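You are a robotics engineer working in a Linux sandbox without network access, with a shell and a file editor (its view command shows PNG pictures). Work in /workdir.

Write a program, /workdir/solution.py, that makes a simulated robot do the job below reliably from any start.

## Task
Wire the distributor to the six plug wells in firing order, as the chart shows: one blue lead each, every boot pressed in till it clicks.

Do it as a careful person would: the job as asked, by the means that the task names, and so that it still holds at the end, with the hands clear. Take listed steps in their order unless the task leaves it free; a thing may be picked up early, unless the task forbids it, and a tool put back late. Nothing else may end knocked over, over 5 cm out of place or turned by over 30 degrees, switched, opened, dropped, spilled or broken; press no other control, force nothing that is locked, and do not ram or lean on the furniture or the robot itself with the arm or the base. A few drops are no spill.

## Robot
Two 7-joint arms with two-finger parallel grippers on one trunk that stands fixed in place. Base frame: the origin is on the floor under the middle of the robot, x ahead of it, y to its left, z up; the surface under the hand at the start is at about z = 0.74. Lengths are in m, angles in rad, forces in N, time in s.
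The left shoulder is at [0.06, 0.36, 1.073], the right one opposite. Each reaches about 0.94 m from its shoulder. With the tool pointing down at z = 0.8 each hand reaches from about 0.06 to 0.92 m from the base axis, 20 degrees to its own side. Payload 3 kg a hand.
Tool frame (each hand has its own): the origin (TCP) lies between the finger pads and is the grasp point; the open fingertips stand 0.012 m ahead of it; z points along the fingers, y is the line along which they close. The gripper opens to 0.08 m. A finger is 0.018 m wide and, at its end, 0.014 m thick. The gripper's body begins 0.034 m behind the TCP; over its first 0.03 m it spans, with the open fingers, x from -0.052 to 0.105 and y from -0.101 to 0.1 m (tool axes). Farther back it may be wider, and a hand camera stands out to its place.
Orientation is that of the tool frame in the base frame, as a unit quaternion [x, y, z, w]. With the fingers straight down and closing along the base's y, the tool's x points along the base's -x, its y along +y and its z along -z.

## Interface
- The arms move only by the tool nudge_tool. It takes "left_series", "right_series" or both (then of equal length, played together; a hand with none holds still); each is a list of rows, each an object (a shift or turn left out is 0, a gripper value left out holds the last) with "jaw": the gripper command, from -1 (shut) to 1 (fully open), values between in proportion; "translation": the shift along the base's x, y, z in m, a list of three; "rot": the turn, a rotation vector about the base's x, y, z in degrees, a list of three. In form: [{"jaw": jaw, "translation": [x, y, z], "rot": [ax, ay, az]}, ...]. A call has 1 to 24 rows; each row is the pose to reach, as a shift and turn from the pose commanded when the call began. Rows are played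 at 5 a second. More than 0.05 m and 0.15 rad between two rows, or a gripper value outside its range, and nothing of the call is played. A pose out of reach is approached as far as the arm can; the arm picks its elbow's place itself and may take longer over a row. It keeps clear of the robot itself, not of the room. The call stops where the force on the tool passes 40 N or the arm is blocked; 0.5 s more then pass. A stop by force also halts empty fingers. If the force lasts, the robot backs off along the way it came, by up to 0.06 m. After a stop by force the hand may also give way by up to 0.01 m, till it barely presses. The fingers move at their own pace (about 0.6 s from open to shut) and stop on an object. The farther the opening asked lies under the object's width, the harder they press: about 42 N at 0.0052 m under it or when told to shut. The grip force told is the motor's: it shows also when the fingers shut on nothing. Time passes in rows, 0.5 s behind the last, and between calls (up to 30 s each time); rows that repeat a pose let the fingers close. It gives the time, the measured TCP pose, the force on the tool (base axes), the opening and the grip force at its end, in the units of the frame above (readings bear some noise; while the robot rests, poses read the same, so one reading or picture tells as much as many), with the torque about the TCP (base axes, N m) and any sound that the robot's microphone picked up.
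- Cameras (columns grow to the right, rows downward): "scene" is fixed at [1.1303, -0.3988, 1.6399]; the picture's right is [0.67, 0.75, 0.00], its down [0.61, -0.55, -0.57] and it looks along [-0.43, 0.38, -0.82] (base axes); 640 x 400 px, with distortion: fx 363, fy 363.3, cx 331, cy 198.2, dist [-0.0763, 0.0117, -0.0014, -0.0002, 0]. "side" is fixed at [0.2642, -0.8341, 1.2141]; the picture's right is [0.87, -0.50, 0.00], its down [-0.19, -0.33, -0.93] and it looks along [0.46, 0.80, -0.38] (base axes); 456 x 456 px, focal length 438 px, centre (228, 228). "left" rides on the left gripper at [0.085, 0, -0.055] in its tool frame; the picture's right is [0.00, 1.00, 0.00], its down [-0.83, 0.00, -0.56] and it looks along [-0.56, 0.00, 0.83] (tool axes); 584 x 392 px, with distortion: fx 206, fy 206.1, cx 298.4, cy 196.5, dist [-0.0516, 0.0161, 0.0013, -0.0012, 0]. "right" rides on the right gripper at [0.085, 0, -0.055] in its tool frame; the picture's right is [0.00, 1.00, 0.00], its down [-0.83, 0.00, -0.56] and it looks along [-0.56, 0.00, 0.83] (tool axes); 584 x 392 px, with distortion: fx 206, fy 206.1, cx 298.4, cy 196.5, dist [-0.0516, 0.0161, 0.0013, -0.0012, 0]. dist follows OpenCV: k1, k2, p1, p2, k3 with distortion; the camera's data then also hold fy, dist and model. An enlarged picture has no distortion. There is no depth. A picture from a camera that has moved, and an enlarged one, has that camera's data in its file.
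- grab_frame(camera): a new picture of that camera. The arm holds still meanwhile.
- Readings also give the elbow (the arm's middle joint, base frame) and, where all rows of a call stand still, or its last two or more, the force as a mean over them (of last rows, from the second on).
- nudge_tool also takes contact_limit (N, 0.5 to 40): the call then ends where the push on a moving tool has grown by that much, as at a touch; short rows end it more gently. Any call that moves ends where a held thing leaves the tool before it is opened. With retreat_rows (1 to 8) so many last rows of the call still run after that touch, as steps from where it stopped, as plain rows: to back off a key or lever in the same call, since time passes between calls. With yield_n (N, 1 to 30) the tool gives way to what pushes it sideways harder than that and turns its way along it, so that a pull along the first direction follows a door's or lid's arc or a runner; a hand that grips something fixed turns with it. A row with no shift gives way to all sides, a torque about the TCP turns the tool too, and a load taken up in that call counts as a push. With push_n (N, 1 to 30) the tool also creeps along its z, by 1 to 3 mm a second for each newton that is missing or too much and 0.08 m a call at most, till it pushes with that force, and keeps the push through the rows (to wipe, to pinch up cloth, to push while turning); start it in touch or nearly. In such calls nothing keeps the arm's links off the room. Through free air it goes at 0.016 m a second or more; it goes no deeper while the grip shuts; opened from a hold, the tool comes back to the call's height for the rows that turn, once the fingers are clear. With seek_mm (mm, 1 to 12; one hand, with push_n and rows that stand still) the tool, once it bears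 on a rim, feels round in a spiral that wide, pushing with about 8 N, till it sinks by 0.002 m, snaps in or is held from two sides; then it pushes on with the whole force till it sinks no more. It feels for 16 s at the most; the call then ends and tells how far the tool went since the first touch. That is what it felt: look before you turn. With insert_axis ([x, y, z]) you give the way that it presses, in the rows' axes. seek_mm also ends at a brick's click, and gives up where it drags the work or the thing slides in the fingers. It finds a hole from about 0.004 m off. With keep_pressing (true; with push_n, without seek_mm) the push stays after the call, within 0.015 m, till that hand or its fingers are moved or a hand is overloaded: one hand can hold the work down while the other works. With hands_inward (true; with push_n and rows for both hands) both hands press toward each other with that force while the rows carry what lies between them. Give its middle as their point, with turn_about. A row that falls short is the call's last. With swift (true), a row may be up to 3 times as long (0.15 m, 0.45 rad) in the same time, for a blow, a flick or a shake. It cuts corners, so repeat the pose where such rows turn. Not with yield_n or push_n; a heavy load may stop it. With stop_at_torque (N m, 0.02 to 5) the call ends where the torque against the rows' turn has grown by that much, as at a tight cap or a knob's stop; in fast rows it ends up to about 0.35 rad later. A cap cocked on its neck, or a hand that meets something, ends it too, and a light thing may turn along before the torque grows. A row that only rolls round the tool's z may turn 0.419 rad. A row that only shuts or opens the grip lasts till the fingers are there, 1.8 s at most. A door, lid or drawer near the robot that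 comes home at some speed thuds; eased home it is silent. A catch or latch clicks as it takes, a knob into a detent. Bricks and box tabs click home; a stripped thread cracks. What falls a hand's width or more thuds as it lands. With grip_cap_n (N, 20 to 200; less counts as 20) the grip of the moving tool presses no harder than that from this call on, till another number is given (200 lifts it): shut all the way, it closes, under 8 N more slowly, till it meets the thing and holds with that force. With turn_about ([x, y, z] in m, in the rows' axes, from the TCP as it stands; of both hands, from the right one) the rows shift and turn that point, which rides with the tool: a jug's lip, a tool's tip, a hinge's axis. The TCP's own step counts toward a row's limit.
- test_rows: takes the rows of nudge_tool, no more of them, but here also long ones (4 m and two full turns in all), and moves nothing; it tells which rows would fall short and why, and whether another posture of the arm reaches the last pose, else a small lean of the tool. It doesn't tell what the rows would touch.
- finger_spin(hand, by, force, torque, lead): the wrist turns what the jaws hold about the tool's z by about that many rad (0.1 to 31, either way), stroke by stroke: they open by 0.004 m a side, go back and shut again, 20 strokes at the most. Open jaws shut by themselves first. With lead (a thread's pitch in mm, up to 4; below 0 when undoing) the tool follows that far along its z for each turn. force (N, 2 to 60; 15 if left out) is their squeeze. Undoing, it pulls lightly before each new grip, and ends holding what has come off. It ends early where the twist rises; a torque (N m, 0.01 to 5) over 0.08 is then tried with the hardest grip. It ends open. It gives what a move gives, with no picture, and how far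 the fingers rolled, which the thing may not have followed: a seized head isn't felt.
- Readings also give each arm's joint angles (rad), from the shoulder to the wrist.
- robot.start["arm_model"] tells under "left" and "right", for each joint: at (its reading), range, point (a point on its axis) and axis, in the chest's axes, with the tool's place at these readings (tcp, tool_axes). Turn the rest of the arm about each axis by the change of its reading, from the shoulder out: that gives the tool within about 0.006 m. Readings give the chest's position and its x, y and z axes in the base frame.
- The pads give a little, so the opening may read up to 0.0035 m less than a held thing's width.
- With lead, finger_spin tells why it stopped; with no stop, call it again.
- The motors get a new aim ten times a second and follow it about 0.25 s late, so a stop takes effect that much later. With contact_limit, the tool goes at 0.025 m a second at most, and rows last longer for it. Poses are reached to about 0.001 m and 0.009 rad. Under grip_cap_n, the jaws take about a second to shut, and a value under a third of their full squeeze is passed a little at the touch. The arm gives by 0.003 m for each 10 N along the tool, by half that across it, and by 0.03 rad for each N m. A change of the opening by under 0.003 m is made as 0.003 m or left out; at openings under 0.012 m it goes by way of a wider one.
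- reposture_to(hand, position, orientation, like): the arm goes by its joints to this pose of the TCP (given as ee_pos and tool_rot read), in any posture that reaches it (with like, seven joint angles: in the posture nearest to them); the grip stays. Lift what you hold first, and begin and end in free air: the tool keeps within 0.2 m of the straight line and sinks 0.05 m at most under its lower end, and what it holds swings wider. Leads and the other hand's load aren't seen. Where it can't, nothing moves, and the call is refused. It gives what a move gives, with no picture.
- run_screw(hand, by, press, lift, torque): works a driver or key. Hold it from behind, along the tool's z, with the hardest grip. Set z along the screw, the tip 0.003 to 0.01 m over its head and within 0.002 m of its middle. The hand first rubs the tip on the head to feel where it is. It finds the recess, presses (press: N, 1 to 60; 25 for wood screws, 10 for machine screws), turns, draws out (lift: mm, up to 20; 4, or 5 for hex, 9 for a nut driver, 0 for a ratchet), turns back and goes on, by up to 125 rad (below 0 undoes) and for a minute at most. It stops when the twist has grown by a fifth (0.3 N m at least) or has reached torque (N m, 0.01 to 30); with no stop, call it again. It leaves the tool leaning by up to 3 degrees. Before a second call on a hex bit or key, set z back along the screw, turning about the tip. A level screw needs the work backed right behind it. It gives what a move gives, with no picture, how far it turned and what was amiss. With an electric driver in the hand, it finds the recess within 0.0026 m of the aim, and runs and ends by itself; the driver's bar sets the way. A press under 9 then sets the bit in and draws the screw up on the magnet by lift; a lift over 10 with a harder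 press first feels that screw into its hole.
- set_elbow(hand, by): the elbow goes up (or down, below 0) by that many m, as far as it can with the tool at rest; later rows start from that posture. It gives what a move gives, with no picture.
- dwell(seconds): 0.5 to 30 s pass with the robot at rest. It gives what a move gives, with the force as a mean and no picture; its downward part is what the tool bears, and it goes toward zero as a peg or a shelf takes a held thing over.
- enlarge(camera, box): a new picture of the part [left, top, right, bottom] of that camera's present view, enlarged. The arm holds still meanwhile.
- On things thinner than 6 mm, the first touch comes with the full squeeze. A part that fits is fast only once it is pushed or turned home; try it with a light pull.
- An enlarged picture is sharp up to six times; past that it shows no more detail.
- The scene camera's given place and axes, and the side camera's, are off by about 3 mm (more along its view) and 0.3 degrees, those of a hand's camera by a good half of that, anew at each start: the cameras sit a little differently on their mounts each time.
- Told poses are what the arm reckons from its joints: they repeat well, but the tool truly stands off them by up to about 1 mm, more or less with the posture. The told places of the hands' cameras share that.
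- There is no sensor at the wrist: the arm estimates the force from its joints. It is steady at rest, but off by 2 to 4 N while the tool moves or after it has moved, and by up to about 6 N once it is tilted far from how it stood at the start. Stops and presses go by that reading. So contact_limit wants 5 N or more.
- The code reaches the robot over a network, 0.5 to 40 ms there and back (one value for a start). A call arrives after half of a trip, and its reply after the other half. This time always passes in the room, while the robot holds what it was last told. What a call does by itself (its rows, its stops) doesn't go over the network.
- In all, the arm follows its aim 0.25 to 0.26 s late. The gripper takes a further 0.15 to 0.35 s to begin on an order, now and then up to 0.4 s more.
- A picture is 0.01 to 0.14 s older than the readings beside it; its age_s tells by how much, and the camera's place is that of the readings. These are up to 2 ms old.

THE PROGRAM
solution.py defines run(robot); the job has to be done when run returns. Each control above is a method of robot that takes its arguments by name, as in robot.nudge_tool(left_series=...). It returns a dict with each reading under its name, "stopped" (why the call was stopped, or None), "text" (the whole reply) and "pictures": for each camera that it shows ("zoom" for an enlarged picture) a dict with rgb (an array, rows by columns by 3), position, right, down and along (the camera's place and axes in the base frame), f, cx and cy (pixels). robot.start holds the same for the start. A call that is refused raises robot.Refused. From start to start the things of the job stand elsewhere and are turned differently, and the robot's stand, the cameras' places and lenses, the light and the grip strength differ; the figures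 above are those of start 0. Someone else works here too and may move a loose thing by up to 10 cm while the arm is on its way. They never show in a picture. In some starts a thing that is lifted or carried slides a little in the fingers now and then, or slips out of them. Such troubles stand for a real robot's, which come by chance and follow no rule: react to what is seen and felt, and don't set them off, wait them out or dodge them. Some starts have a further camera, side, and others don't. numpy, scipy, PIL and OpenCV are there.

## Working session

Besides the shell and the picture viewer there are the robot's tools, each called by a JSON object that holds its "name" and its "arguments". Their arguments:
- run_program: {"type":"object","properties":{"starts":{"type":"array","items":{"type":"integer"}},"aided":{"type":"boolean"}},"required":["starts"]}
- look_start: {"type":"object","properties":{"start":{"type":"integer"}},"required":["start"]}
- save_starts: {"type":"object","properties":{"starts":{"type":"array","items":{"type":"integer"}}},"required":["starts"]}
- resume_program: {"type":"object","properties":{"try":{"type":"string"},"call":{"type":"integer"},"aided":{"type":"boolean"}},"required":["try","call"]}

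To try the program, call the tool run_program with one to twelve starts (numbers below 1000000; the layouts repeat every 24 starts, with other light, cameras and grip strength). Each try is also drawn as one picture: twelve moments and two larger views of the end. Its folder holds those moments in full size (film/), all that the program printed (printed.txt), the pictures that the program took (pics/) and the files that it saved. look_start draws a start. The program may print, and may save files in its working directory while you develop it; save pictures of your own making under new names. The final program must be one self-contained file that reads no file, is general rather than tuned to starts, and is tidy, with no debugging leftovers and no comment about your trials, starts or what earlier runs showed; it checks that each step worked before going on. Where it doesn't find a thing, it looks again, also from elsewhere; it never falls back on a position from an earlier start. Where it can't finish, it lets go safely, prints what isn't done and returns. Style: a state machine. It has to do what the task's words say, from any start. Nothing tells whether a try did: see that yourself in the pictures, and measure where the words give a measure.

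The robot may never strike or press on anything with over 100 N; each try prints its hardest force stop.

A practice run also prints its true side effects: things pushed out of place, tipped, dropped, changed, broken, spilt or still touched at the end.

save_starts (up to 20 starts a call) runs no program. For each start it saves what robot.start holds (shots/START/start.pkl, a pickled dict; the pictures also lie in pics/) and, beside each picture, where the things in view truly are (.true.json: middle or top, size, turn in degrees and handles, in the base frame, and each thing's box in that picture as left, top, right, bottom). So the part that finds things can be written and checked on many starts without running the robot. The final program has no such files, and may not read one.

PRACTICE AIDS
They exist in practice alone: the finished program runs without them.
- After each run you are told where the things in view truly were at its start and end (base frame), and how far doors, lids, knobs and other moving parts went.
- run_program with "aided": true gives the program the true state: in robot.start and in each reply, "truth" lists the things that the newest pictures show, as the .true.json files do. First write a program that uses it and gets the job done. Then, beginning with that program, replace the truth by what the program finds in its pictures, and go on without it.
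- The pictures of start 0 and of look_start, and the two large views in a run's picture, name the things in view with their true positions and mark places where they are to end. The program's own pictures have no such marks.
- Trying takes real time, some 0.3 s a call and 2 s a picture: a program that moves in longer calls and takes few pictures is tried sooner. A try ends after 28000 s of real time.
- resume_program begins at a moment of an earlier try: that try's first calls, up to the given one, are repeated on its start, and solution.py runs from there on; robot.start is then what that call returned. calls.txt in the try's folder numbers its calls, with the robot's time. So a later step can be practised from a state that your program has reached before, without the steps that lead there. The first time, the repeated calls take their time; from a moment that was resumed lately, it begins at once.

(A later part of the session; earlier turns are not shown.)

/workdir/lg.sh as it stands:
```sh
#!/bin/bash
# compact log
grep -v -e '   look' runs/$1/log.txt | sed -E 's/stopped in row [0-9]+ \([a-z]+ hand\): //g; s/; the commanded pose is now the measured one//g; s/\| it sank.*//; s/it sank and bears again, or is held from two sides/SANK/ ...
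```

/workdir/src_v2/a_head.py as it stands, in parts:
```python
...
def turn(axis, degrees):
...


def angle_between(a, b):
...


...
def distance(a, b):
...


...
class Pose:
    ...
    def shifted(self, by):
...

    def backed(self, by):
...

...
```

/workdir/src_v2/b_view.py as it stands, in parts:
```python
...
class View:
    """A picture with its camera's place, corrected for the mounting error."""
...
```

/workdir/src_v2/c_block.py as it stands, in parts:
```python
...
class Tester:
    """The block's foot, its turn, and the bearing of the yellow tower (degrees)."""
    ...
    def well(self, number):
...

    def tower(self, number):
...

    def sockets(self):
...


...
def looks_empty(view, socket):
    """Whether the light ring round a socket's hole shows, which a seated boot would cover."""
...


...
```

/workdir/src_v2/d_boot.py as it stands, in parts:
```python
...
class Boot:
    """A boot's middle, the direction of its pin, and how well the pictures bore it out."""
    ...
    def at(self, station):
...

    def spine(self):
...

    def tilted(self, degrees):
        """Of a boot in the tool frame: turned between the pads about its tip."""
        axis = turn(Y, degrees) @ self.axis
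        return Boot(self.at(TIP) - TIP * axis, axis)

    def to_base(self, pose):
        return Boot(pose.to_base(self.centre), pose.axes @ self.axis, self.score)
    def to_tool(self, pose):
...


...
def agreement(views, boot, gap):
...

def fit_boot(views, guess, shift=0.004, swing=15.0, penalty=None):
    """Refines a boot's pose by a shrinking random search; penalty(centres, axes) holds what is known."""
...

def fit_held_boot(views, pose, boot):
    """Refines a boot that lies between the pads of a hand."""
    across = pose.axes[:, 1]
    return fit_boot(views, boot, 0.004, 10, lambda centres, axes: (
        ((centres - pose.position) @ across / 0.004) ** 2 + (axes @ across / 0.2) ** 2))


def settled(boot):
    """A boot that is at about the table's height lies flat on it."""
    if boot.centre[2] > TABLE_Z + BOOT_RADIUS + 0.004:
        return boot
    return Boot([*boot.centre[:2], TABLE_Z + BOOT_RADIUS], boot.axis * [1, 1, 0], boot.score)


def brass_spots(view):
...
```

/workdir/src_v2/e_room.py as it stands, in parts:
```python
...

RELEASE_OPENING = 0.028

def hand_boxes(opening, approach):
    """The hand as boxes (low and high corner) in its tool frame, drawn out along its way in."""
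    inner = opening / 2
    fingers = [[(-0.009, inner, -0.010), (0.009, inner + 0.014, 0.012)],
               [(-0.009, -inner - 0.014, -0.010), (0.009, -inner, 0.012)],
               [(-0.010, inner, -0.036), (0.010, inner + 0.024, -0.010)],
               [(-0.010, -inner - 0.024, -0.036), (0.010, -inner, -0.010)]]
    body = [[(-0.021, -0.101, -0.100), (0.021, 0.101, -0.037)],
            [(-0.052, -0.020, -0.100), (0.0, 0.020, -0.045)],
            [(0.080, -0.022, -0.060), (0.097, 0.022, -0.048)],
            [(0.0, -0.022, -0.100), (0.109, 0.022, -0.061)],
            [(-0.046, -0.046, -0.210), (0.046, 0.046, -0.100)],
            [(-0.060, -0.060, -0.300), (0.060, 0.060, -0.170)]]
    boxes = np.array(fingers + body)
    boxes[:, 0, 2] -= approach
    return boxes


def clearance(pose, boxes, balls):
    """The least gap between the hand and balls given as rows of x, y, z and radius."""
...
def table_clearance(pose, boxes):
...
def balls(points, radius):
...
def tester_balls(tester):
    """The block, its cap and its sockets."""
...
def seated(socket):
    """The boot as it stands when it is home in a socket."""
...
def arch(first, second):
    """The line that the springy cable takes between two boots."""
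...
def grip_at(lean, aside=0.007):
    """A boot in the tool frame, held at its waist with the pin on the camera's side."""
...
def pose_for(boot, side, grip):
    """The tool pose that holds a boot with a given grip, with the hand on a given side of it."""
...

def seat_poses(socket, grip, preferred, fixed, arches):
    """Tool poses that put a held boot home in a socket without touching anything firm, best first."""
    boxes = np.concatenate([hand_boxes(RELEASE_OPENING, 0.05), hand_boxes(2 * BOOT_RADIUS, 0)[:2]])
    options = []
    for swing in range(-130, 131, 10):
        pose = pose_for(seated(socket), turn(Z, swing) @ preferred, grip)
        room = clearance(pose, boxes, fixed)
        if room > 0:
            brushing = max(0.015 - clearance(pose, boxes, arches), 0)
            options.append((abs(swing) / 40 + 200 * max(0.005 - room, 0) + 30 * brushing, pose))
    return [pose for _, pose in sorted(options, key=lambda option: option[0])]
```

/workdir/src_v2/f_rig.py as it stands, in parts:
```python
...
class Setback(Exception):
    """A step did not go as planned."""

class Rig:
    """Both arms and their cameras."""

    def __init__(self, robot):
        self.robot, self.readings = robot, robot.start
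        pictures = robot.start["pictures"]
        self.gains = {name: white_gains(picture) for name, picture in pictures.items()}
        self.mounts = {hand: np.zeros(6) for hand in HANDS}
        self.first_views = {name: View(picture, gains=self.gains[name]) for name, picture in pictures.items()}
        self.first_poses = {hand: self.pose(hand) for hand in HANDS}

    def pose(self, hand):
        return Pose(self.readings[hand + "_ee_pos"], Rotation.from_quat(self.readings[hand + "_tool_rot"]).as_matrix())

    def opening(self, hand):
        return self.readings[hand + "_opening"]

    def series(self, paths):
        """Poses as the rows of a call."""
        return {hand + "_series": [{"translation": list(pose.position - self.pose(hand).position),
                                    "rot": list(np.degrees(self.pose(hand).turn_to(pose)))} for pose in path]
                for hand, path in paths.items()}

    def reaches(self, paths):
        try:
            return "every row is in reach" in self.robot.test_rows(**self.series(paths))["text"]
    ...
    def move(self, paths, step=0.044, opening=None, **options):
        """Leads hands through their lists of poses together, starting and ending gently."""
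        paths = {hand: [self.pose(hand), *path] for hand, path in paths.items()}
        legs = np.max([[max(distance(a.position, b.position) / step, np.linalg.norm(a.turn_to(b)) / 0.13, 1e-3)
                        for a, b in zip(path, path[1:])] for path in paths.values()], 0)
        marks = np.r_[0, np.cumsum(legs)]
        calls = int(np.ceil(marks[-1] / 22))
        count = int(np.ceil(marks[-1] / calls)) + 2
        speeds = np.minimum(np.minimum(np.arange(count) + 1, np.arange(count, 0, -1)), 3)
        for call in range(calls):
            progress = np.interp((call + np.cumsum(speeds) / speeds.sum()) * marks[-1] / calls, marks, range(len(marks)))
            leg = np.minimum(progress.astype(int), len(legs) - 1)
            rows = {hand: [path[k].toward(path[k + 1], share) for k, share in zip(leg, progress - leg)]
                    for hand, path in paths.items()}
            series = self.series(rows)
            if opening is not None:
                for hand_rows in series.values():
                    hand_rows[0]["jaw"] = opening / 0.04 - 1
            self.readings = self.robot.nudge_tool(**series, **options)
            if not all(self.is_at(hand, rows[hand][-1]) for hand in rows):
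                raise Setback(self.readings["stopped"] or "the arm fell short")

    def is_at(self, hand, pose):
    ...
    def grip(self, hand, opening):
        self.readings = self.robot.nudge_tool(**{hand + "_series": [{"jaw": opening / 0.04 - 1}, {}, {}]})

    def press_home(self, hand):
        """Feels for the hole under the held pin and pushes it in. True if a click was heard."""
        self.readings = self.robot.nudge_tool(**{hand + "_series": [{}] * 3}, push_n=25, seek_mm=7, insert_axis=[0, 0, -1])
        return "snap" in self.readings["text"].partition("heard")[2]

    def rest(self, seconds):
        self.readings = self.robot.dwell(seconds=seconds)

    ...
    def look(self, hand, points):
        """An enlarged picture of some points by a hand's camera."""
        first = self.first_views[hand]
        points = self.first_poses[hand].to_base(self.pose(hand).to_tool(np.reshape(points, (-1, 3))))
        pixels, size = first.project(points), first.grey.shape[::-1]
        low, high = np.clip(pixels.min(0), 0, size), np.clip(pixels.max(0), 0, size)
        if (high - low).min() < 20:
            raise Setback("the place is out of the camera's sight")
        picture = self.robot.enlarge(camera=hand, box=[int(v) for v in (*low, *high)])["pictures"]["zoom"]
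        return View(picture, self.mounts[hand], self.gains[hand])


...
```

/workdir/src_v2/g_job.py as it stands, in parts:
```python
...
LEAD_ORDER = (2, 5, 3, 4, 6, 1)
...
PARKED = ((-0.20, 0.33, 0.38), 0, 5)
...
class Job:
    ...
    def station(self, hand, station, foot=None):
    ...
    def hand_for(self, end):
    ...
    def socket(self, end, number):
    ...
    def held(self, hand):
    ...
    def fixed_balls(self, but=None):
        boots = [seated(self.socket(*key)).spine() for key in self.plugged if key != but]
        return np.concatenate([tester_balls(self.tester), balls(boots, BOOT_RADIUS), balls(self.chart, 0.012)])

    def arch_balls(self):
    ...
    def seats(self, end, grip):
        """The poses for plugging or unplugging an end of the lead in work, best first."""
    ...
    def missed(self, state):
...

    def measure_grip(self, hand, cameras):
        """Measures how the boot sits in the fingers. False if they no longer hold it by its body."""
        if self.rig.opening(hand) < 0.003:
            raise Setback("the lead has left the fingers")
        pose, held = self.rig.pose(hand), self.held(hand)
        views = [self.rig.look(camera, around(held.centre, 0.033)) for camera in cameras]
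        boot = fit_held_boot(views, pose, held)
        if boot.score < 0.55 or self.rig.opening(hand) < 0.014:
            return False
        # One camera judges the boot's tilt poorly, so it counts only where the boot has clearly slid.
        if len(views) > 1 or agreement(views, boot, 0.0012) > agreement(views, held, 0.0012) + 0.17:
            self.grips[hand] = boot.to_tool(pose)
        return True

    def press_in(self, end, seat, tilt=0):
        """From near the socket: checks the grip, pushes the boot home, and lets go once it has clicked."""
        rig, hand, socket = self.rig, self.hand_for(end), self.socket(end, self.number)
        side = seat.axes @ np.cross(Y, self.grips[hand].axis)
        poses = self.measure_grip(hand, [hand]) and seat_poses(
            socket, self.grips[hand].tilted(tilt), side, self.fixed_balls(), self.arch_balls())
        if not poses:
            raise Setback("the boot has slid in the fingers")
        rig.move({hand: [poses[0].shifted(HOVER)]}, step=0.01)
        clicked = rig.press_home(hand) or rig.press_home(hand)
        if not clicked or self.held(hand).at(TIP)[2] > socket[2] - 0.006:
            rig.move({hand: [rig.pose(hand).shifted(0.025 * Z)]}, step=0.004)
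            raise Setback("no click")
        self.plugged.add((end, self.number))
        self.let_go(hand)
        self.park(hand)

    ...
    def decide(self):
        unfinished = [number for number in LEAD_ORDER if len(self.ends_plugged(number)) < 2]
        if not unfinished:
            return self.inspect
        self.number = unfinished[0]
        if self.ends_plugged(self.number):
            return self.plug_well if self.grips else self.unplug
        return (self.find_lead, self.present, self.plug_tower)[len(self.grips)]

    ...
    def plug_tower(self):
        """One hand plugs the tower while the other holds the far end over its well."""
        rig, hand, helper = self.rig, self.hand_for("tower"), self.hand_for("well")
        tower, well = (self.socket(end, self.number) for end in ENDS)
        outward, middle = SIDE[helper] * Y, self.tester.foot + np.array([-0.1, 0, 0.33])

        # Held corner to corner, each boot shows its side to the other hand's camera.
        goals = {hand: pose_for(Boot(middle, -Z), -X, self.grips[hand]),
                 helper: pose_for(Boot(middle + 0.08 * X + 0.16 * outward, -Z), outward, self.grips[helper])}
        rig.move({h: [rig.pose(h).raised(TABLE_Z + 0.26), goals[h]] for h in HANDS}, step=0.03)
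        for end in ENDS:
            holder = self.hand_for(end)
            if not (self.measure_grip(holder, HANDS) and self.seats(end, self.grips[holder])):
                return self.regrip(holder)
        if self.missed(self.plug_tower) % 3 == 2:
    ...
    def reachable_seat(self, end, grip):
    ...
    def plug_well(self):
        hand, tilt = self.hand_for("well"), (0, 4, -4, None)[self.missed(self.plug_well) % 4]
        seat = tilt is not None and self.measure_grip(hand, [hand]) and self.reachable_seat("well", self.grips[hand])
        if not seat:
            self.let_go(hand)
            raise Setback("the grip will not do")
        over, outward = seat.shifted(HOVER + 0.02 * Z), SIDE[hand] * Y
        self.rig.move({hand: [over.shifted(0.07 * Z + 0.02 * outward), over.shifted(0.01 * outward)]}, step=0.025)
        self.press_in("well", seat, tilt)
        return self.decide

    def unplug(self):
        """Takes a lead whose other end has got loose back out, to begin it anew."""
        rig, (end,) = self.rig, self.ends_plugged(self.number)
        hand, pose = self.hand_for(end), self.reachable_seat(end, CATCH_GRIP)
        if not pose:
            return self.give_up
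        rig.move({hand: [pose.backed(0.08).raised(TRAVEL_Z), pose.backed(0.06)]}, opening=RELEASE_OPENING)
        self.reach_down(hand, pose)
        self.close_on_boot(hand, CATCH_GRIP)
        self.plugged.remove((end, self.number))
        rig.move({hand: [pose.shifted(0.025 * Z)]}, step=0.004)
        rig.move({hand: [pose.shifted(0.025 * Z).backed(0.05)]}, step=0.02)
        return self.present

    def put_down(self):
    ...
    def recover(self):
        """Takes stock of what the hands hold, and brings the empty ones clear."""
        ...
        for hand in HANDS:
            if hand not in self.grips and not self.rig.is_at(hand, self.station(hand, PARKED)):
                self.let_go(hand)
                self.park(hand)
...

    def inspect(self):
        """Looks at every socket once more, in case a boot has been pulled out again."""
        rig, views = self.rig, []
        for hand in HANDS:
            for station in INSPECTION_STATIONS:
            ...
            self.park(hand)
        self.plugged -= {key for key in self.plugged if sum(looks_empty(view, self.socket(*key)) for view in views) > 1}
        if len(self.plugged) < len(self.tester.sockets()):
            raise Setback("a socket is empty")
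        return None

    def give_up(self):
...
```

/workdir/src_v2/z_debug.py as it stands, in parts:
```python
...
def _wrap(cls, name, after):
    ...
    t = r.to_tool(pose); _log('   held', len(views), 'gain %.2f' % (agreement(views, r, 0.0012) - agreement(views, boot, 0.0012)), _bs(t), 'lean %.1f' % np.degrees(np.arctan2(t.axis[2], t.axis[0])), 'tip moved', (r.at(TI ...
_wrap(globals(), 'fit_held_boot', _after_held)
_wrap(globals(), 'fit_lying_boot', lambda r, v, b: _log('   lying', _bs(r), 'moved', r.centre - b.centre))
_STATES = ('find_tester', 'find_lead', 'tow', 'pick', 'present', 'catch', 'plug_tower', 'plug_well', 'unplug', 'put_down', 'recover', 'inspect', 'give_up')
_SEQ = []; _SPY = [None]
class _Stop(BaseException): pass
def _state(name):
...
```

View /workdir/v/a.png

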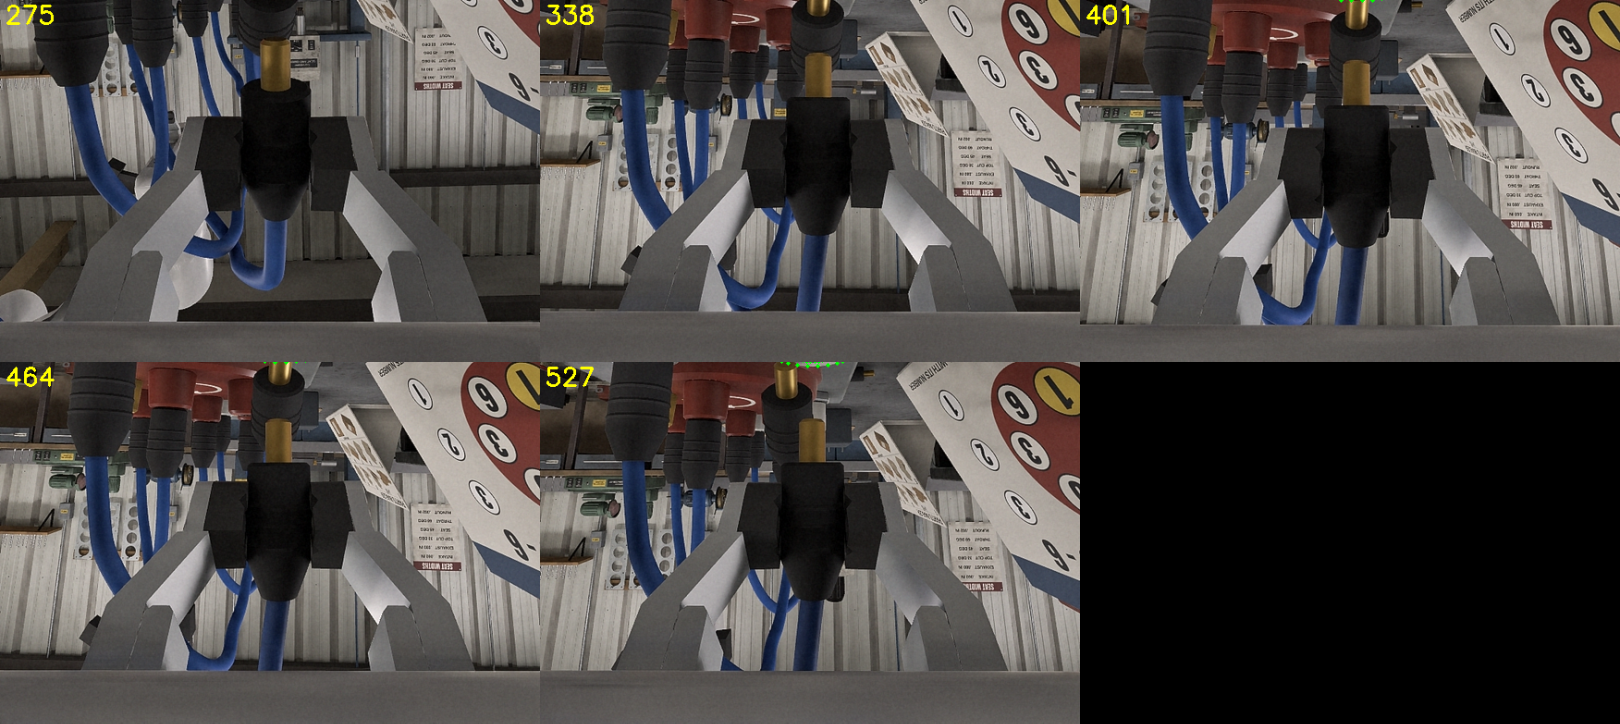

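```bash
cd /workdir && for r in 017_start30 017_start33; do echo "## $r"; ./lg.sh $r 150 | grep -e '== ' -e 'heard: [pt]' -e SETB -e 'False' | grep -v -e '== present' -e '== catch' -e '== recover' -e '== pick' | cut -c1-130 | head -60; done
```

```text
## 017_start30
== find_tester lead None call 0 t 0
== find_lead lead 2 call 17 t 26
== plug_tower lead 2 call 38 t 60
== plug_well lead 2 call 51 t 77
== find_lead lead 5 call 60 t 92
== plug_tower lead 5 call 81 t 126
   pressed 91 False bearing -168 tip-socket [0.     0.0005 0.001 ] F [-1.2, 1.1, 3.5] q [0.766, 0.944, -0.368, 1.424, -0.862, 0.09
   pressed 92 False bearing -165 tip-socket [-0.0045 -0.0011 -0.0071] F [1.1, 1.2, 2.0] q [0.784, 0.951, -0.386, 1.431, -0.894, 0.
   SETBACK 93 no click {'left': (([0.75  , 0.2433, 0.967 ]), 0.0178, [1.0, -1.1, -0.8]), 'right': (([0.7612, 0.0576, 0.889 ]), 0.0
== plug_tower lead 5 call 94 t 150
   SETBACK 95 the force on the tool passed its limit at 52 N (the readings are from after the stop) {'left': (([0.7463, 0.2438, 1.
== plug_tower lead 5 call 96 t 153
   SETBACK 97 the force on the tool passed its limit at 48 N (the readings are from after the stop) {'left': (([0.7473, 0.2433, 1.
== plug_tower lead 5 call 98 t 156
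   ! 99 ['l', 'r'] the force on the tool passed its limit at 44 N (the readings are from after the stop) heard: pop | the force on
   SETBACK 99 the force on the tool passed its limit at 44 N (the readings are from after the stop) {'left': (([0.747 , 0.2417, 1.
== plug_tower lead 5 call 100 t 158
   ! 101 ['l', 'r'] None heard: thud
== plug_well lead 5 call 113 t 175
== find_lead lead 3 call 122 t 190
== plug_tower lead 3 call 143 t 223
== plug_well lead 3 call 156 t 241
== find_lead lead 4 call 165 t 257
== plug_tower lead 4 call 186 t 290
== plug_well lead 4 call 199 t 308
== find_lead lead 6 call 208 t 324
   SETBACK 217 the force on the tool changed by as much as was asked; the commanded pose now lies on the row's line, as far along 
== find_lead lead 6 call 221 t 340
   SETBACK 232 the force on the tool passed its limit at 58 N (the readings are from after the stop) {'left': (([0.662 , 0.0916, 1
   ! 234 ['l'] None heard: pop
== plug_tower lead 6 call 243 t 375
== plug_well lead 6 call 257 t 401
== find_lead lead 1 call 266 t 417
== tow lead 1 call 271 t 420
== find_lead lead 1 call 279 t 440
== plug_tower lead 1 call 300 t 473
== plug_well lead 1 call 313 t 491
== inspect lead 1 call 322 t 506
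   SETBACK 332 a socket is empty {'left': (([0.6092, 0.4092, 1.0576]), 0.0276, [1.3, -1.6, -0.3]), 'right': (([ 0.6082, -0.2507,  
== find_lead lead 2 call 333 t 525
   SETBACK 347 the force on the tool changed by as much as was asked; the commanded pose now lies on the row's line, as far along 
== find_lead lead 2 call 351 t 546
   SETBACK 365 the force on the tool changed by as much as was asked; the commanded pose now lies on the row's line, as far along 
== find_lead lead 2 call 369 t 566
== tow lead 2 call 379 t 574
== find_lead lead 2 call 387 t 593
== plug_tower lead 2 call 413 t 630
   SETBACK 419 the left hand's grip will not do {'left': (([0.5522, 0.2147, 1.0814]), 0.0276, [-0.6, -1.2, -1.0]), 'right': (([ 0.
== plug_tower lead 2 call 433 t 662
   SETBACK 445 the left hand's grip will not do {'left': (([0.5524, 0.2148, 1.0825]), 0.028, [-0.6, -0.4, -1.2]), 'right': (([ 0.5
== plug_tower lead 2 call 459 t 695
   SETBACK 467 the left hand's grip will not do {'left': (([0.5526, 0.2147, 1.0814]), 0.028, [-0.1, -1.4, -2.0]), 'right': (([ 0.5
== plug_tower lead 2 call 481 t 727
   SETBACK 491 the left hand's grip will not do {'left': (([0.5522, 0.2149, 1.0826]), 0.0276, [0.3, -1.8, -0.4]), 'right': (([ 0.5
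== plug_tower lead 2 call 505 t 758
   SETBACK 515 the left hand's grip will not do {'left': (([0.5523, 0.2149, 1.0815]), 0.0276, [-0.9, -1.4, -0.5]), 'right': (([ 0.
== plug_tower lead 2 call 529 t 790
   SETBACK 537 the left hand's grip will not do {'left': (([0.552 , 0.2155, 1.0812]), 0.0276, [-0.7, -1.1, -0.4]), 'right': (([ 0.
== plug_tower lead 2 call 551 t 822
   SETBACK 561 the left hand's grip will not do {'left': (([0.5527, 0.2154, 1.0829]), 0.028, [-0.2, -0.7, -2.7]), 'right': (([ 0.5
## 017_start33
== find_tester lead None call 0 t 0
== find_lead lead 2 call 17 t 26
== plug_tower lead 2 call 38 t 60
== plug_well lead 2 call 51 t 78
== find_lead lead 5 call 60 t 94
== plug_tower lead 5 call 81 t 128
   pressed 91 False bearing -169 tip-socket [-0.0007 -0.0007 -0.0083] F [-1.2, -0.2, 3.1] q [-1.623, -0.689, 2.246, 2.386, -0.047,
   pressed 92 False bearing -168 tip-socket [-0.0019 -0.0008 -0.0081] F [0.0, -0.1, 1.7] q [-1.587, -0.716, 2.218, 2.393, -0.035, 
   SETBACK 93 no click {'left': (([0.5494, 0.1421, 0.968 ]), 0.0177, [-2.6, 0.6, -1.6]), 'right': (([ 0.5618, -0.0412,  0.891 ]), 
== plug_tower lead 5 call 94 t 149
   SETBACK 95 the force on the tool passed its limit at 45 N (the readings are from after the stop) {'left': (([0.5488, 0.1423, 0.
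== plug_tower lead 5 call 96 t 152
   SETBACK 97 the force on the tool passed its limit at 55 N (the readings are from after the stop) {'left': (([0.5494, 0.1415, 0.
== plug_tower lead 5 call 98 t 154
   SETBACK 99 the force on the tool passed its limit at 51 N (the readings are from after the stop) {'left': (([0.5498, 0.1423, 0.
== plug_tower lead 5 call 100 t 156
   ! 101 ['l', 'r'] None heard: pop
== plug_well lead 5 call 113 t 174
== find_lead lead 3 call 122 t 190
== plug_tower lead 3 call 143 t 224
== plug_well lead 3 call 156 t 242
== find_lead lead 4 call 165 t 258
== plug_tower lead 4 call 186 t 292
   pressed 196 False bearing 180 tip-socket [ 0.0008 -0.001   0.0059] F [-1.1, -1.5, 3.6] q [-1.307, -0.813, 2.131, 2.321, 0.276, 
   pressed 197 False bearing 180 tip-socket [-0.0002 -0.0051 -0.0007] F [-0.2, -0.7, 2.0] q [-1.302, -0.84, 2.138, 2.335, 0.291, -
   SETBACK 198 no click {'left': (([0.4995, 0.1805, 0.9687]), 0.0177, [-2.1, -0.5, -0.7]), 'right': (([0.5247, 0.0209, 0.8966]), 0
== plug_tower lead 4 call 199 t 313
== plug_well lead 4 call 212 t 332
== find_lead lead 6 call 221 t 348
== plug_tower lead 6 call 242 t 381
== plug_well lead 6 call 255 t 399
== find_lead lead 1 call 264 t 415
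== plug_tower lead 1 call 285 t 448
== plug_well lead 1 call 298 t 466
== inspect lead 1 call 307 t 482
   SETBACK 317 a socket is empty {'left': (([0.4097, 0.3113, 1.0589]), 0.0277, [-0.6, -2.6, -1.1]), 'right': (([ 0.4086, -0.3493, 
== find_lead lead 2 call 318 t 501
== give_up lead 2 call 356 t 542
```

```bash
cd /workdir && python - <<'EOF'
import re
p='src/e_room.py'; s=open(p).read()
old=s[s.index("RELEASE_OPENING = 0.028"):s.index("    body = [[")]
new='''RELEASE_OPENING = 0.025


def hand_boxes(opening, approach):
    """The hand as boxes (low and high corner) in its tool frame, drawn out along its way in."""
    inner = opening / 2
    fingers = [[(-0.0095, y, back), (0.0095, y + thickness, front)]
               for back, front, thickness in ((-0.010, 0.012, 0.014), (-0.022, -0.010, 0.019), (-0.036, -0.022, 0.024))
               for y in (inner, -inner - thickness)]
'''
s=s.replace(old,new)
old=s[s.index("def seat_poses("):]
new='''def seat_poses(socket, grip, preferred, fixed, arches):
    """Tool poses that put a held boot home in a socket without touching anything firm, best first."""
    boxes = np.concatenate([hand_boxes(RELEASE_OPENING, 0.05), hand_boxes(2 * BOOT_RADIUS, 0)[:2]])
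    own = distance(fixed[:, :2], socket[:2]) < SOCKET_RADIUS
    options = []
    for swing in range(-130, 131, 5):
        pose = pose_for(seated(socket), turn(Z, swing) @ preferred, grip)
        room = clearance(pose, boxes, fixed[~own])
        if min(room, clearance(pose, boxes, fixed[own]), table_clearance(pose, boxes)) > 0:
            brushing = max(0.015 - clearance(pose, boxes, arches), 0)
            options.append((abs(swing) / 40 + 200 * max(0.005 - room, 0) + 30 * brushing, pose))
    return [pose for _, pose in sorted(options, key=lambda option: option[0])]
'''
s=s.replace(old,new)
open(p,'w').write(s)
EOF
cat > t10.py <<'EOF'
from dev import *
T=Tester([0.6,0,0.74],0,150)
boxes = np.concatenate([hand_boxes(RELEASE_OPENING, 0.05), hand_boxes(2 * BOOT_RADIUS, 0)[:2]])
done=[];SW=range(-25,26,5)
for n in LEAD_ORDER:
    fixed=np.concatenate([tester_balls(T),balls([seated(s).spine() for s in done],BOOT_RADIUS)]); fixed=fixed[distance(fixed[:,:2],T.tower(n)[:2])>SOCKET_RADIUS]
    stubs=balls([seated(s).at(TAIL-k) for s in done for k in (0.004,0.008,0.012,0.016,0.02)],CABLE_RADIUS)
    print('tower',n,'   swing',list(SW))
    for lean in (41,44,47,50,53,56):
        g=grip_at(lean); P=[pose_for(seated(T.tower(n)),turn(Z,s)@-X,g) for s in SW]
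        print('  ',lean,[round(1000*clearance(p,boxes,fixed)) for p in P], 'stubs',[round(1000*clearance(p,boxes,stubs)) for p in P])
    done+=[T.tower(n),T.well(n)]
EOF
python t10.py; grep gauge t20.txt | awk '{k=($2<4)?"left":"right"; if($3==k) print $6}' | sort -n | tr '\n' ' '
```

```text
tower 2    swing [-25, -20, -15, -10, -5, 0, 5, 10, 15, 20, 25]
   41 [10, 11, 8, 7, 6, 5, 4, 3, -1, -2, -3] stubs [50, 50, 50, 50, 50, 50, 50, 50, 50, 50, 50]
   44 [11, 11, 9, 7, 6, 6, 6, 3, -2, -3, -4] stubs [50, 50, 50, 50, 50, 50, 50, 50, 50, 50, 50]
   47 [11, 12, 10, 8, 7, 7, 7, 4, -1, -2, -3] stubs [50, 50, 50, 50, 50, 50, 50, 50, 50, 50, 50]
   50 [14, 15, 12, 11, 10, 10, 10, 7, 3, 2, 2] stubs [50, 50, 50, 50, 50, 50, 50, 50, 50, 50, 50]
   53 [17, 16, 15, 14, 12, 11, 10, 9, 8, 7, 6] stubs [50, 50, 50, 50, 50, 50, 50, 50, 50, 50, 50]
   56 [17, 16, 15, 14, 13, 11, 10, 9, 8, 8, 9] stubs [50, 50, 50, 50, 50, 50, 50, 50, 50, 50, 50]
tower 5    swing [-25, -20, -15, -10, -5, 0, 5, 10, 15, 20, 25]
   41 [-3, -2, -1, 3, 4, 3, -1, 2, 7, 9, 10] stubs [0, 3, 7, 5, -1, -8, -13, -12, -7, -2, 2]
   44 [-4, -3, -2, 3, 6, 4, 1, 4, 9, 9, 10] stubs [-1, 1, 5, 5, -2, -8, -13, -9, -4, 1, 5]
   47 [-3, -2, -1, 4, 6, 6, 4, 6, 9, 9, 10] stubs [-2, 0, 3, 4, -2, -7, -12, -6, -1, 4, 9]
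   50 [-2, 1, 3, 5, 6, 7, 6, 8, 9, 9, 10] stubs [-3, -1, 2, 4, -2, -7, -9, -3, 2, 8, 12]
   53 [-2, 1, 3, 5, 5, 7, 8, 10, 9, 10, 10] stubs [-4, -2, 1, 3, -1, -7, -7, -1, 5, 11, 16]
   56 [-2, 1, 3, 5, 5, 6, 8, 10, 10, 10, 10] stubs [-4, -2, 0, 2, -1, -6, -5, 2, 8, 14, 19]
tower 3    swing [-25, -20, -15, -10, -5, 0, 5, 10, 15, 20, 25]
   41 [12, 14, 16, 18, 20, 19, 18, 17, 15, 14, 10] stubs [25, 29, 31, 33, 28, 22, 18, 13, 8, 4, -1]
   44 [12, 14, 16, 18, 20, 20, 18, 17, 15, 14, 11] stubs [23, 30, 32, 32, 26, 21, 16, 12, 8, 3, -1]
   47 [12, 14, 16, 18, 21, 20, 18, 16, 15, 14, 12] stubs [21, 28, 32, 30, 25, 20, 16, 11, 7, 3, -1]
   50 [13, 14, 16, 18, 21, 20, 18, 16, 15, 13, 12] stubs [19, 26, 33, 29, 23, 19, 15, 11, 7, 3, -1]
   53 [13, 14, 16, 19, 21, 20, 18, 16, 14, 13, 12] stubs [17, 24, 30, 27, 22, 17, 14, 10, 6, 3, -1]
   56 [13, 15, 17, 19, 21, 19, 18, 16, 14, 12, 11] stubs [15, 22, 28, 25, 20, 16, 13, 9, 6, 3, -1]
tower 4    swing [-25, -20, -15, -10, -5, 0, 5, 10, 15, 20, 25]
   41 [10, 14, 15, 17, 18, 19, 19, 13, 7, 2, -4] stubs [-1, 4, 8, 13, 18, 18, 10, 3, -4, -9, -15]
   44 [11, 14, 15, 17, 18, 20, 19, 13, 8, 2, -3] stubs [-1, 3, 8, 12, 16, 16, 8, 1, -4, -10, -15]
   47 [12, 14, 15, 16, 18, 20, 18, 13, 8, 2, -3] stubs [-1, 3, 7, 11, 16, 14, 7, 0, -5, -10, -16]
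   50 [12, 13, 15, 16, 18, 20, 18, 13, 8, 3, -2] stubs [-1, 3, 7, 11, 15, 12, 5, -1, -6, -11, -16]
   53 [12, 13, 14, 16, 18, 20, 18, 13, 8, 4, -1] stubs [-1, 3, 6, 10, 14, 10, 3, -2, -6, -11, -16]
   56 [11, 12, 14, 16, 18, 19, 17, 13, 9, 4, 0] stubs [-1, 3, 6, 9, 13, 8, 2, -3, -7, -11, -15]
tower 6    swing [-25, -20, -15, -10, -5, 0, 5, 10, 15, 20, 25]
   41 [11, 10, 10, 9, 9, 10, 11, 13, 14, 14, 12] stubs [16, 22, 27, 31, 35, 36, 34, 33, 31, 27, 19]
   44 [11, 10, 9, 9, 9, 10, 12, 13, 14, 14, 12] stubs [18, 22, 27, 31, 35, 37, 35, 33, 32, 25, 18]
   47 [10, 10, 9, 9, 9, 11, 12, 13, 15, 14, 12] stubs [20, 22, 27, 31, 35, 37, 35, 34, 31, 24, 17]
   50 [10, 9, 9, 9, 10, 11, 12, 13, 15, 14, 13] stubs [19, 23, 27, 31, 35, 38, 36, 34, 30, 22, 16]
   53 [10, 9, 8, 9, 10, 11, 12, 14, 15, 14, 13] stubs [17, 24, 27, 31, 35, 38, 37, 35, 28, 21, 15]
   56 [9, 8, 8, 9, 10, 11, 13, 14, 15, 15, 13] stubs [15, 22, 27, 31, 35, 38, 37, 34, 26, 19, 14]
tower 1    swing [-25, -20, -15, -10, -5, 0, 5, 10, 15, 20, 25]
   41 [4, 0, 1, 6, 10, 8, 6, 5, 4, 1, -2] stubs [-10, -14, -11, -5, 1, 7, 13, 10, 7, 3, 0]
   44 [6, 2, 2, 7, 10, 7, 6, 5, 4, 1, -2] stubs [-7, -12, -11, -5, 1, 7, 12, 8, 5, 1, -1]
   47 [8, 4, 4, 8, 9, 7, 6, 5, 4, 1, -2] stubs [-4, -9, -10, -5, 0, 6, 10, 7, 3, 0, -2]
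   50 [10, 6, 6, 9, 9, 7, 6, 5, 3, 1, -2] stubs [-1, -7, -10, -5, 0, 6, 8, 5, 2, -1, -3]
   53 [10, 9, 8, 10, 8, 7, 5, 5, 3, 1, -2] stubs [1, -4, -9, -4, 0, 5, 7, 3, 1, -2, -4]
   56 [10, 10, 10, 10, 8, 6, 5, 5, 3, 1, -2] stubs [4, -2, -8, -4, 1, 5, 5, 2, 0, -2, -4]
39.1 41.7 43.4 43.9 44.1 44.1 44.2 44.5 44.8 44.8 44.9 45.1 45.1 45.3 45.4 45.4 45.5 45.5 45.6 45.6 45.6 45.7 45.8 45.8 45.8 45.8 45.9 46.0 46.2 46.2 46.2 46.2 46.2 46.3 46.3 46.3 46.3 46.3 46.4 46.4 46.4 46.5 46.5 46.5 46.5 46.5 46.6 46.7 46.7 46.8 46.8 46.8 46.8 46.9 46.9 46.9 46.9 47.0 47.0 47.0 47.0 47.0 47.0 47.0 47.0 47.0 47.1 47.1 47.2 47.2 47.2 47.2 47.3 47.3 47.3 47.4 47.4 47.4 47.4 47.5 47.7 47.8 47.9 47.9 47.9 48.1 48.9 49.1 49.6 49.9 50.2 50.2 50.3 50.6 50.7 50.7 50.7 51.5 51.7 
```

```bash
cd /workdir && python - <<'EOF'
def sub(p, *pairs):
    s=open(p).read()
    for a,b in pairs:
        assert s.count(a)==1,(p,a,s.count(a))
        s=s.replace(a,b)
    open(p,'w').write(s)

sub('src/d_boot.py',
('''    def tilted(self, degrees):
        """Of a boot in the tool frame: turned between the pads about its tip."""
        axis = turn(Y, degrees) @ self.axis
        return Boot(self.at(TIP) - TIP * axis, axis)

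''',''),
('''def fit_held_boot(views, pose, boot):
    """Refines a boot that lies between the pads of a hand."""
    across = pose.axes[:, 1]
    return fit_boot(views, boot, 0.004, 10, lambda centres, axes: (
        ((centres - pose.position) @ across / 0.004) ** 2 + (axes @ across / 0.2) ** 2))
''','''def fit_held_boot(views, pose, boot):
    """Refines a boot that lies between the pads of a hand."""
    across = pose.axes[:, 1]
    return fit_boot(views, boot, 0.004, 10, lambda centres, axes: (
        ((centres - pose.position) @ across / 0.004) ** 2 + (axes @ across / 0.2) ** 2))


def fit_slid_boot(views, pose, boot):
    """Refines a held boot that may have slid along itself but has kept its tilt."""
    aside = np.cross(pose.axes[:, 1], boot.axis)
    return fit_boot(views, boot, 0.004, 3, lambda centres, axes: (
        ((centres - pose.position) @ pose.axes[:, 1] / 0.004) ** 2 + ((centres - boot.centre) @ aside / 0.006) ** 2
        + (angle_between(axes, boot.axis) / 10) ** 2))
'''))

sub('src/f_rig.py',
('''class Rig:
''','''def jaw_for(opening):
    return min(opening / 0.04 - 1, 1.0)


class Rig:
'''),
('''        self.first_poses = {hand: self.pose(hand) for hand in HANDS}
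''','''        self.first_poses = {hand: self.pose(hand) for hand in HANDS}
        self.sounds = set()

    def listen(self, reply):
        self.sounds |= {sound for sound in ("snap", "pop") if sound in reply["text"].partition("heard")[2]}
        return reply

    def heard(self, sound):
        """Whether there has been such a sound since this was last asked."""
        there = sound in self.sounds
        self.sounds.discard(sound)
        return there

    def nudge(self, **arguments):
        self.readings = self.listen(self.robot.nudge_tool(**arguments))
'''),
('''hand_rows[0]["jaw"] = opening / 0.04 - 1
            self.readings = self.robot.nudge_tool(**series, **options)''','''hand_rows[0]["jaw"] = jaw_for(opening)
            self.nudge(**series, **options)'''),
('''        self.readings = self.robot.nudge_tool(**{hand + "_series": [{"jaw": opening / 0.04 - 1}, {}, {}]})''',
 '''        self.nudge(**{hand + "_series": [{"jaw": jaw_for(opening)}, {}, {}]})'''),
('''        self.readings = self.robot.nudge_tool(**{hand + "_series": [{}] * 3}, push_n=25, seek_mm=7, insert_axis=[0, 0, -1])
        return "snap" in self.readings["text"].partition("heard")[2]''',
'''        self.sounds.discard("snap")
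        self.nudge(**{hand + "_series": [{}] * 3}, push_n=25, seek_mm=7, insert_axis=[0, 0, -1])
        return self.heard("snap")'''),
('''self.readings = self.robot.dwell(seconds=seconds)''','''self.readings = self.listen(self.robot.dwell(seconds=seconds))'''),
('''        picture = self.robot.enlarge(camera=hand, box=[int(v) for v in (*low, *high)])["pictures"]["zoom"]
        return View(picture, self.mounts[hand], self.gains[hand])''',
'''        reply = self.listen(self.robot.enlarge(camera=hand, box=[int(v) for v in (*low, *high)]))
        return View(reply["pictures"]["zoom"], self.mounts[hand], self.gains[hand])'''))

sub('src/g_job.py',
('''        boots = [seated(self.socket(*key)).spine() for key in self.plugged if key != but]
        return np.concatenate([tester_balls(self.tester), balls(boots, BOOT_RADIUS), balls(self.chart, 0.012)])
''','''        """What must not be touched: the tester, the chart, plugged boots and the stiff first bit of their cables."""
        boots = [seated(self.socket(*key)) for key in self.plugged if key != but]
        stubs = [boot.at(TAIL - np.linspace(0.004, 0.028, 7)[:, None]) for boot in boots]
        return np.concatenate([tester_balls(self.tester), balls(self.chart, 0.012),
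                               balls([boot.spine() for boot in boots], BOOT_RADIUS), balls(stubs, CABLE_RADIUS)])
'''),
('''    def measure_grip(self, hand, cameras):''','''    def measure_grip(self, hand, cameras, keep_tilt=False):'''),
('''        # One camera judges the boot's tilt poorly, so it counts only where the boot has clearly slid.
        if len(views) > 1 or agreement(views, boot, 0.0012) > agreement(views, held, 0.0012) + 0.17:
            self.grips[hand] = boot.to_tool(pose)
        return True
''','''        # One camera judges the boot's tilt poorly, so the known tilt stands unless it has clearly changed.
        if keep_tilt:
            slid = fit_slid_boot(views, pose, held)
            if agreement(views, slid, 0.0012) > agreement(views, boot, 0.0012) - 0.11:
                boot = slid
        self.grips[hand] = boot.to_tool(pose)
        return True
'''),
('''    def press_in(self, end, seat, tilt=0):''','''    def press_in(self, end, seat, keep_tilt=True):'''),
('''        poses = self.measure_grip(hand, [hand]) and seat_poses(
            socket, self.grips[hand].tilted(tilt), side, self.fixed_balls(), self.arch_balls())
''','''        poses = self.measure_grip(hand, [hand], keep_tilt) and seat_poses(
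            socket, self.grips[hand], side, self.fixed_balls(), self.arch_balls())
'''),
('''        clicked = rig.press_home(hand) or rig.press_home(hand)
        if not clicked or self.held(hand).at(TIP)[2] > socket[2] - 0.006:
''','''
        def is_in():
            return distance(self.held(hand).at(TIP), seated(socket).at(TIP)) < 0.007

        clicked = rig.press_home(hand) or is_in() and rig.press_home(hand)
        if not (clicked and is_in()):
'''),
('''        if not unfinished:
            return self.inspect
''','''        if not unfinished or not self.grips and self.rig.heard("pop"):
            return self.inspect
'''),
('''        # Held corner to corner, each''','''        # Leads arch over a hand that is at the cap, so after a miss it first backs out the way it came.
        depth = 0.09 - distance(self.held(hand).at(TIP), tower)
        if depth > 0:
            rig.move({hand: [rig.pose(hand).backed(depth)]}, step=0.02)

        # Held corner to corner, each'''),
('''        hand, tilt = self.hand_for("well"), (0, 4, -4, None)[self.missed(self.plug_well) % 4]
        seat = tilt is not None and self.measure_grip(hand, [hand]) and self.reachable_seat("well", self.grips[hand])
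''','''        hand, attempt = self.hand_for("well"), self.missed(self.plug_well) % 4
        seat = attempt < 3 and self.measure_grip(hand, [hand], True) and self.reachable_seat("well", self.grips[hand])
'''),
('''self.press_in("well", seat, tilt)''','''self.press_in("well", seat, keep_tilt=attempt == 0)'''),
('''        rig.move({hand: [pose.shifted(0.025 * Z)]}, step=0.004)
        rig.move({hand: [pose.shifted(0.025 * Z).backed(0.05)]}, step=0.02)
''','''        rig.move({hand: [pose.shifted(0.025 * Z)]}, step=0.004)
        rig.sounds.discard("pop")
        rig.move({hand: [pose.shifted(0.025 * Z).backed(0.075)]}, step=0.02)
'''),
('''            if hand not in self.grips and not self.rig.is_at(hand, self.station(hand, PARKED)):
''','''            if hand not in self.grips and distance(self.rig.pose(hand).position, self.station(hand, PARKED).position) > 0.03:
'''),
('''        """Looks at every socket once more, in case a boot has been pulled out again."""
        rig, views = self.rig, []
''','''        """Looks at every plugged socket, in case a boot has been pulled out again."""
        rig, views = self.rig, []
        rig.sounds.discard("pop")
'''),
('''        self.plugged -= {key for key in self.plugged if sum(looks_empty(view, self.socket(*key)) for view in views) > 1}
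        if len(self.plugged) < len(self.tester.sockets()):
            raise Setback("a socket is empty")
        return None
''','''        empty = {key for key in self.plugged if sum(looks_empty(view, self.socket(*key)) for view in views) > 1}
        if empty:
            self.plugged -= empty
            raise Setback("a boot has come out again")
        return self.decide if len(self.plugged) < len(self.tester.sockets()) else None
'''))
sub('src/z_debug.py',
("_wrap(globals(), 'fit_held_boot', _after_held)","_wrap(globals(), 'fit_held_boot', _after_held)\n_wrap(globals(), 'fit_slid_boot', _after_held)\n_print = print\ndef print(*a, **k):\n    if k or not str(a[0]).startswith('Setback'): _print(*a, **k)"))
EOF
cat > t22.py <<'EOF'
from dev import *
class J(Job):
    def __init__(s): s.chart=[]; s.plugged=set()
j=J(); j.tester=T=Tester([0.6,0,0.74],0,150)
for n in LEAD_ORDER:
    j.number=n
    for end,leans in (('tower',(39,41,44,47,50,53,56)),('well',(22,26,30,36,42,48))):
        out=[]
        for lean in leans:
            g=grip_at(lean); t=time.time(); S=j.seats(end,g); pref=-X if end=='tower' else SIDE[j.hand_for(end)]*Y
            sw=[]
            for s in S[:3]:
                h=s.axes@np.cross(Y,g.axis); sw.append(round(np.degrees(np.arctan2(np.cross(pref,h)[2],pref@h))))
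            out.append(f'{lean}:{sw}')
        print(n,end,*out,'%.2fs'%(time.time()-t)); j.plugged.add((end,n))
EOF
python t22.py
```

```text
2 tower 39:[-10, -15, -5] 41:[0, -5, -10] 44:[0, -5, 5] 47:[0, -5, 5] 50:[0, -5, 5] 53:[0, -5, 5] 56:[0, -5, 5] 0.07s
2 well 22:[0, -5, 5] 26:[0, -5, 5] 30:[0, -5, 5] 36:[0, -5, 5] 42:[0, -5, 5] 48:[0, -5, 5] 0.06s
5 tower 39:[] 41:[] 44:[85] 47:[25, 30, 35] 50:[25, 30, 35] 53:[20, 25, 30] 56:[20, 25, 15] 0.07s
5 well 22:[0, -5, 5] 26:[0, -5, 5] 30:[0, -5, 5] 36:[0, -5, 5] 42:[0, -5, 5] 48:[0, -5, 5] 0.06s
3 tower 39:[0, -5, 5] 41:[0, -5, 5] 44:[0, -5, 5] 47:[0, -5, -10] 50:[0, -5, -10] 53:[0, -5, -10] 56:[-5, 0, -10] 0.07s
3 well 22:[0, -5, 5] 26:[0, -5, 5] 30:[0, -5, 5] 36:[0, -5, 5] 42:[0, 5, -5] 48:[0, 5, 10] 0.06s
4 tower 39:[0, -5, 5] 41:[0, -5, 5] 44:[0, -5, 5] 47:[0, -5, 5] 50:[0, -5, 5] 53:[0, -5, -10] 56:[0, -5, -10] 0.07s
4 well 22:[0, -5, 5] 26:[0, -5, 5] 30:[0, -5, 5] 36:[0, -5, 5] 42:[0, 5, -5] 48:[0, 5, 10] 0.06s
6 tower 39:[0, -5, 5] 41:[0, -5, 5] 44:[0, -5, 5] 47:[0, -5, 5] 50:[0, -5, 5] 53:[0, -5, 5] 56:[0, -5, 5] 0.07s
6 well 22:[0, -5, 5] 26:[0, -5, 5] 30:[0, -5, 5] 36:[0, -5, 5] 42:[0, -5, 5] 48:[0, -5, -10] 0.06s
1 tower 39:[5, 10, 15] 41:[5, 10, 15] 44:[5, 10, 15] 47:[5, 10, 15] 50:[5, 10] 53:[5, 10, -30] 56:[5, -30, -60] 0.07s
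1 well 22:[0, -5, 5] 26:[0, -5, 5] 30:[0, -5, 5] 36:[0, -5, 5] 42:[0, -5, 5] 48:[0, -5, -10] 0.06s
```

```bash
cd /workdir && sed -i 's/np.linspace(0.004, 0.028, 7)/np.linspace(0.004, 0.02, 5)/' src/g_job.py && python t22.py | grep tower; cat > t23.py <<'EOF'
from dev import *
T=Tester([0.6,0,0.74],0,150)
boxes = np.concatenate([hand_boxes(RELEASE_OPENING, 0.05), hand_boxes(2 * BOOT_RADIUS, 0)[:2]])
A=balls([arch(seated(T.tower(2)),seated(T.well(2)))],CABLE_RADIUS)
for lean in (44,47,50):
    print([(s,round(1000*clearance(pose_for(seated(T.tower(5)),turn(Z,s)@-X,grip_at(lean)),boxes,A))) for s in range(-20,36,5)])
print(A[-12:])
EOF
python t23.py
```

```text
2 tower 39:[-10, -15, -5] 41:[0, -5, -10] 44:[0, -5, 5] 47:[0, -5, 5] 50:[0, -5, 5] 53:[0, -5, 5] 56:[0, -5, 5] 0.07s
5 tower 39:[] 41:[-10, 25] 44:[-10, 25, 20] 47:[-10, 20, 25] 50:[-10, -15, 20] 53:[-10, 15, 20] 56:[15, -10, 20] 0.07s
3 tower 39:[0, -5, 5] 41:[0, -5, 5] 44:[0, -5, 5] 47:[0, -5, -10] 50:[0, -5, -10] 53:[0, -5, -10] 56:[-5, 0, -10] 0.07s
4 tower 39:[0, -5, 5] 41:[0, -5, 5] 44:[0, -5, 5] 47:[0, -5, 5] 50:[0, -5, 5] 53:[0, -5, -10] 56:[0, -5, -10] 0.07s
6 tower 39:[0, -5, 5] 41:[0, -5, 5] 44:[0, -5, 5] 47:[0, -5, 5] 50:[0, -5, 5] 53:[0, -5, 5] 56:[0, -5, 5] 0.07s
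1 tower 39:[5, 10, 0] 41:[5, 10, 0] 44:[5, 10, 0] 47:[5, 10, 0] 50:[5, 10, 0] 53:[5, 0, 10] 56:[0, 5, 10] 0.07s
[(-20, -1), (-15, 0), (-10, -5), (-5, -10), (0, -14), (5, -18), (10, -21), (15, -23), (20, -23), (25, -21), (30, -23), (35, -21)]
[(-20, -4), (-15, -3), (-10, -7), (-5, -11), (0, -14), (5, -18), (10, -24), (15, -22), (20, -21), (25, -23), (30, -22), (35, -23)]
[(-20, -5), (-15, -4), (-10, -7), (-5, -11), (0, -16), (5, -20), (10, -21), (15, -21), (20, -23), (25, -23), (30, -21), (35, -23)]
[[ 0.6093 -0.085   0.9433  0.0029]
 [ 0.6079 -0.09    0.9389  0.0029]
 [ 0.6065 -0.0948  0.934   0.0029]
 [ 0.6053 -0.0993  0.9285  0.0029]
 [ 0.6041 -0.1033  0.9225  0.0029]
 [ 0.6031 -0.107   0.916   0.0029]
 [ 0.6022 -0.1102  0.909   0.0029]
 [ 0.6014 -0.1129  0.9015  0.0029]
 [ 0.6008 -0.1151  0.8934  0.0029]
 [ 0.6004 -0.1167  0.8848  0.0029]
 [ 0.6001 -0.1177  0.8757  0.0029]
 [ 0.6    -0.118   0.8661  0.0029]]
```

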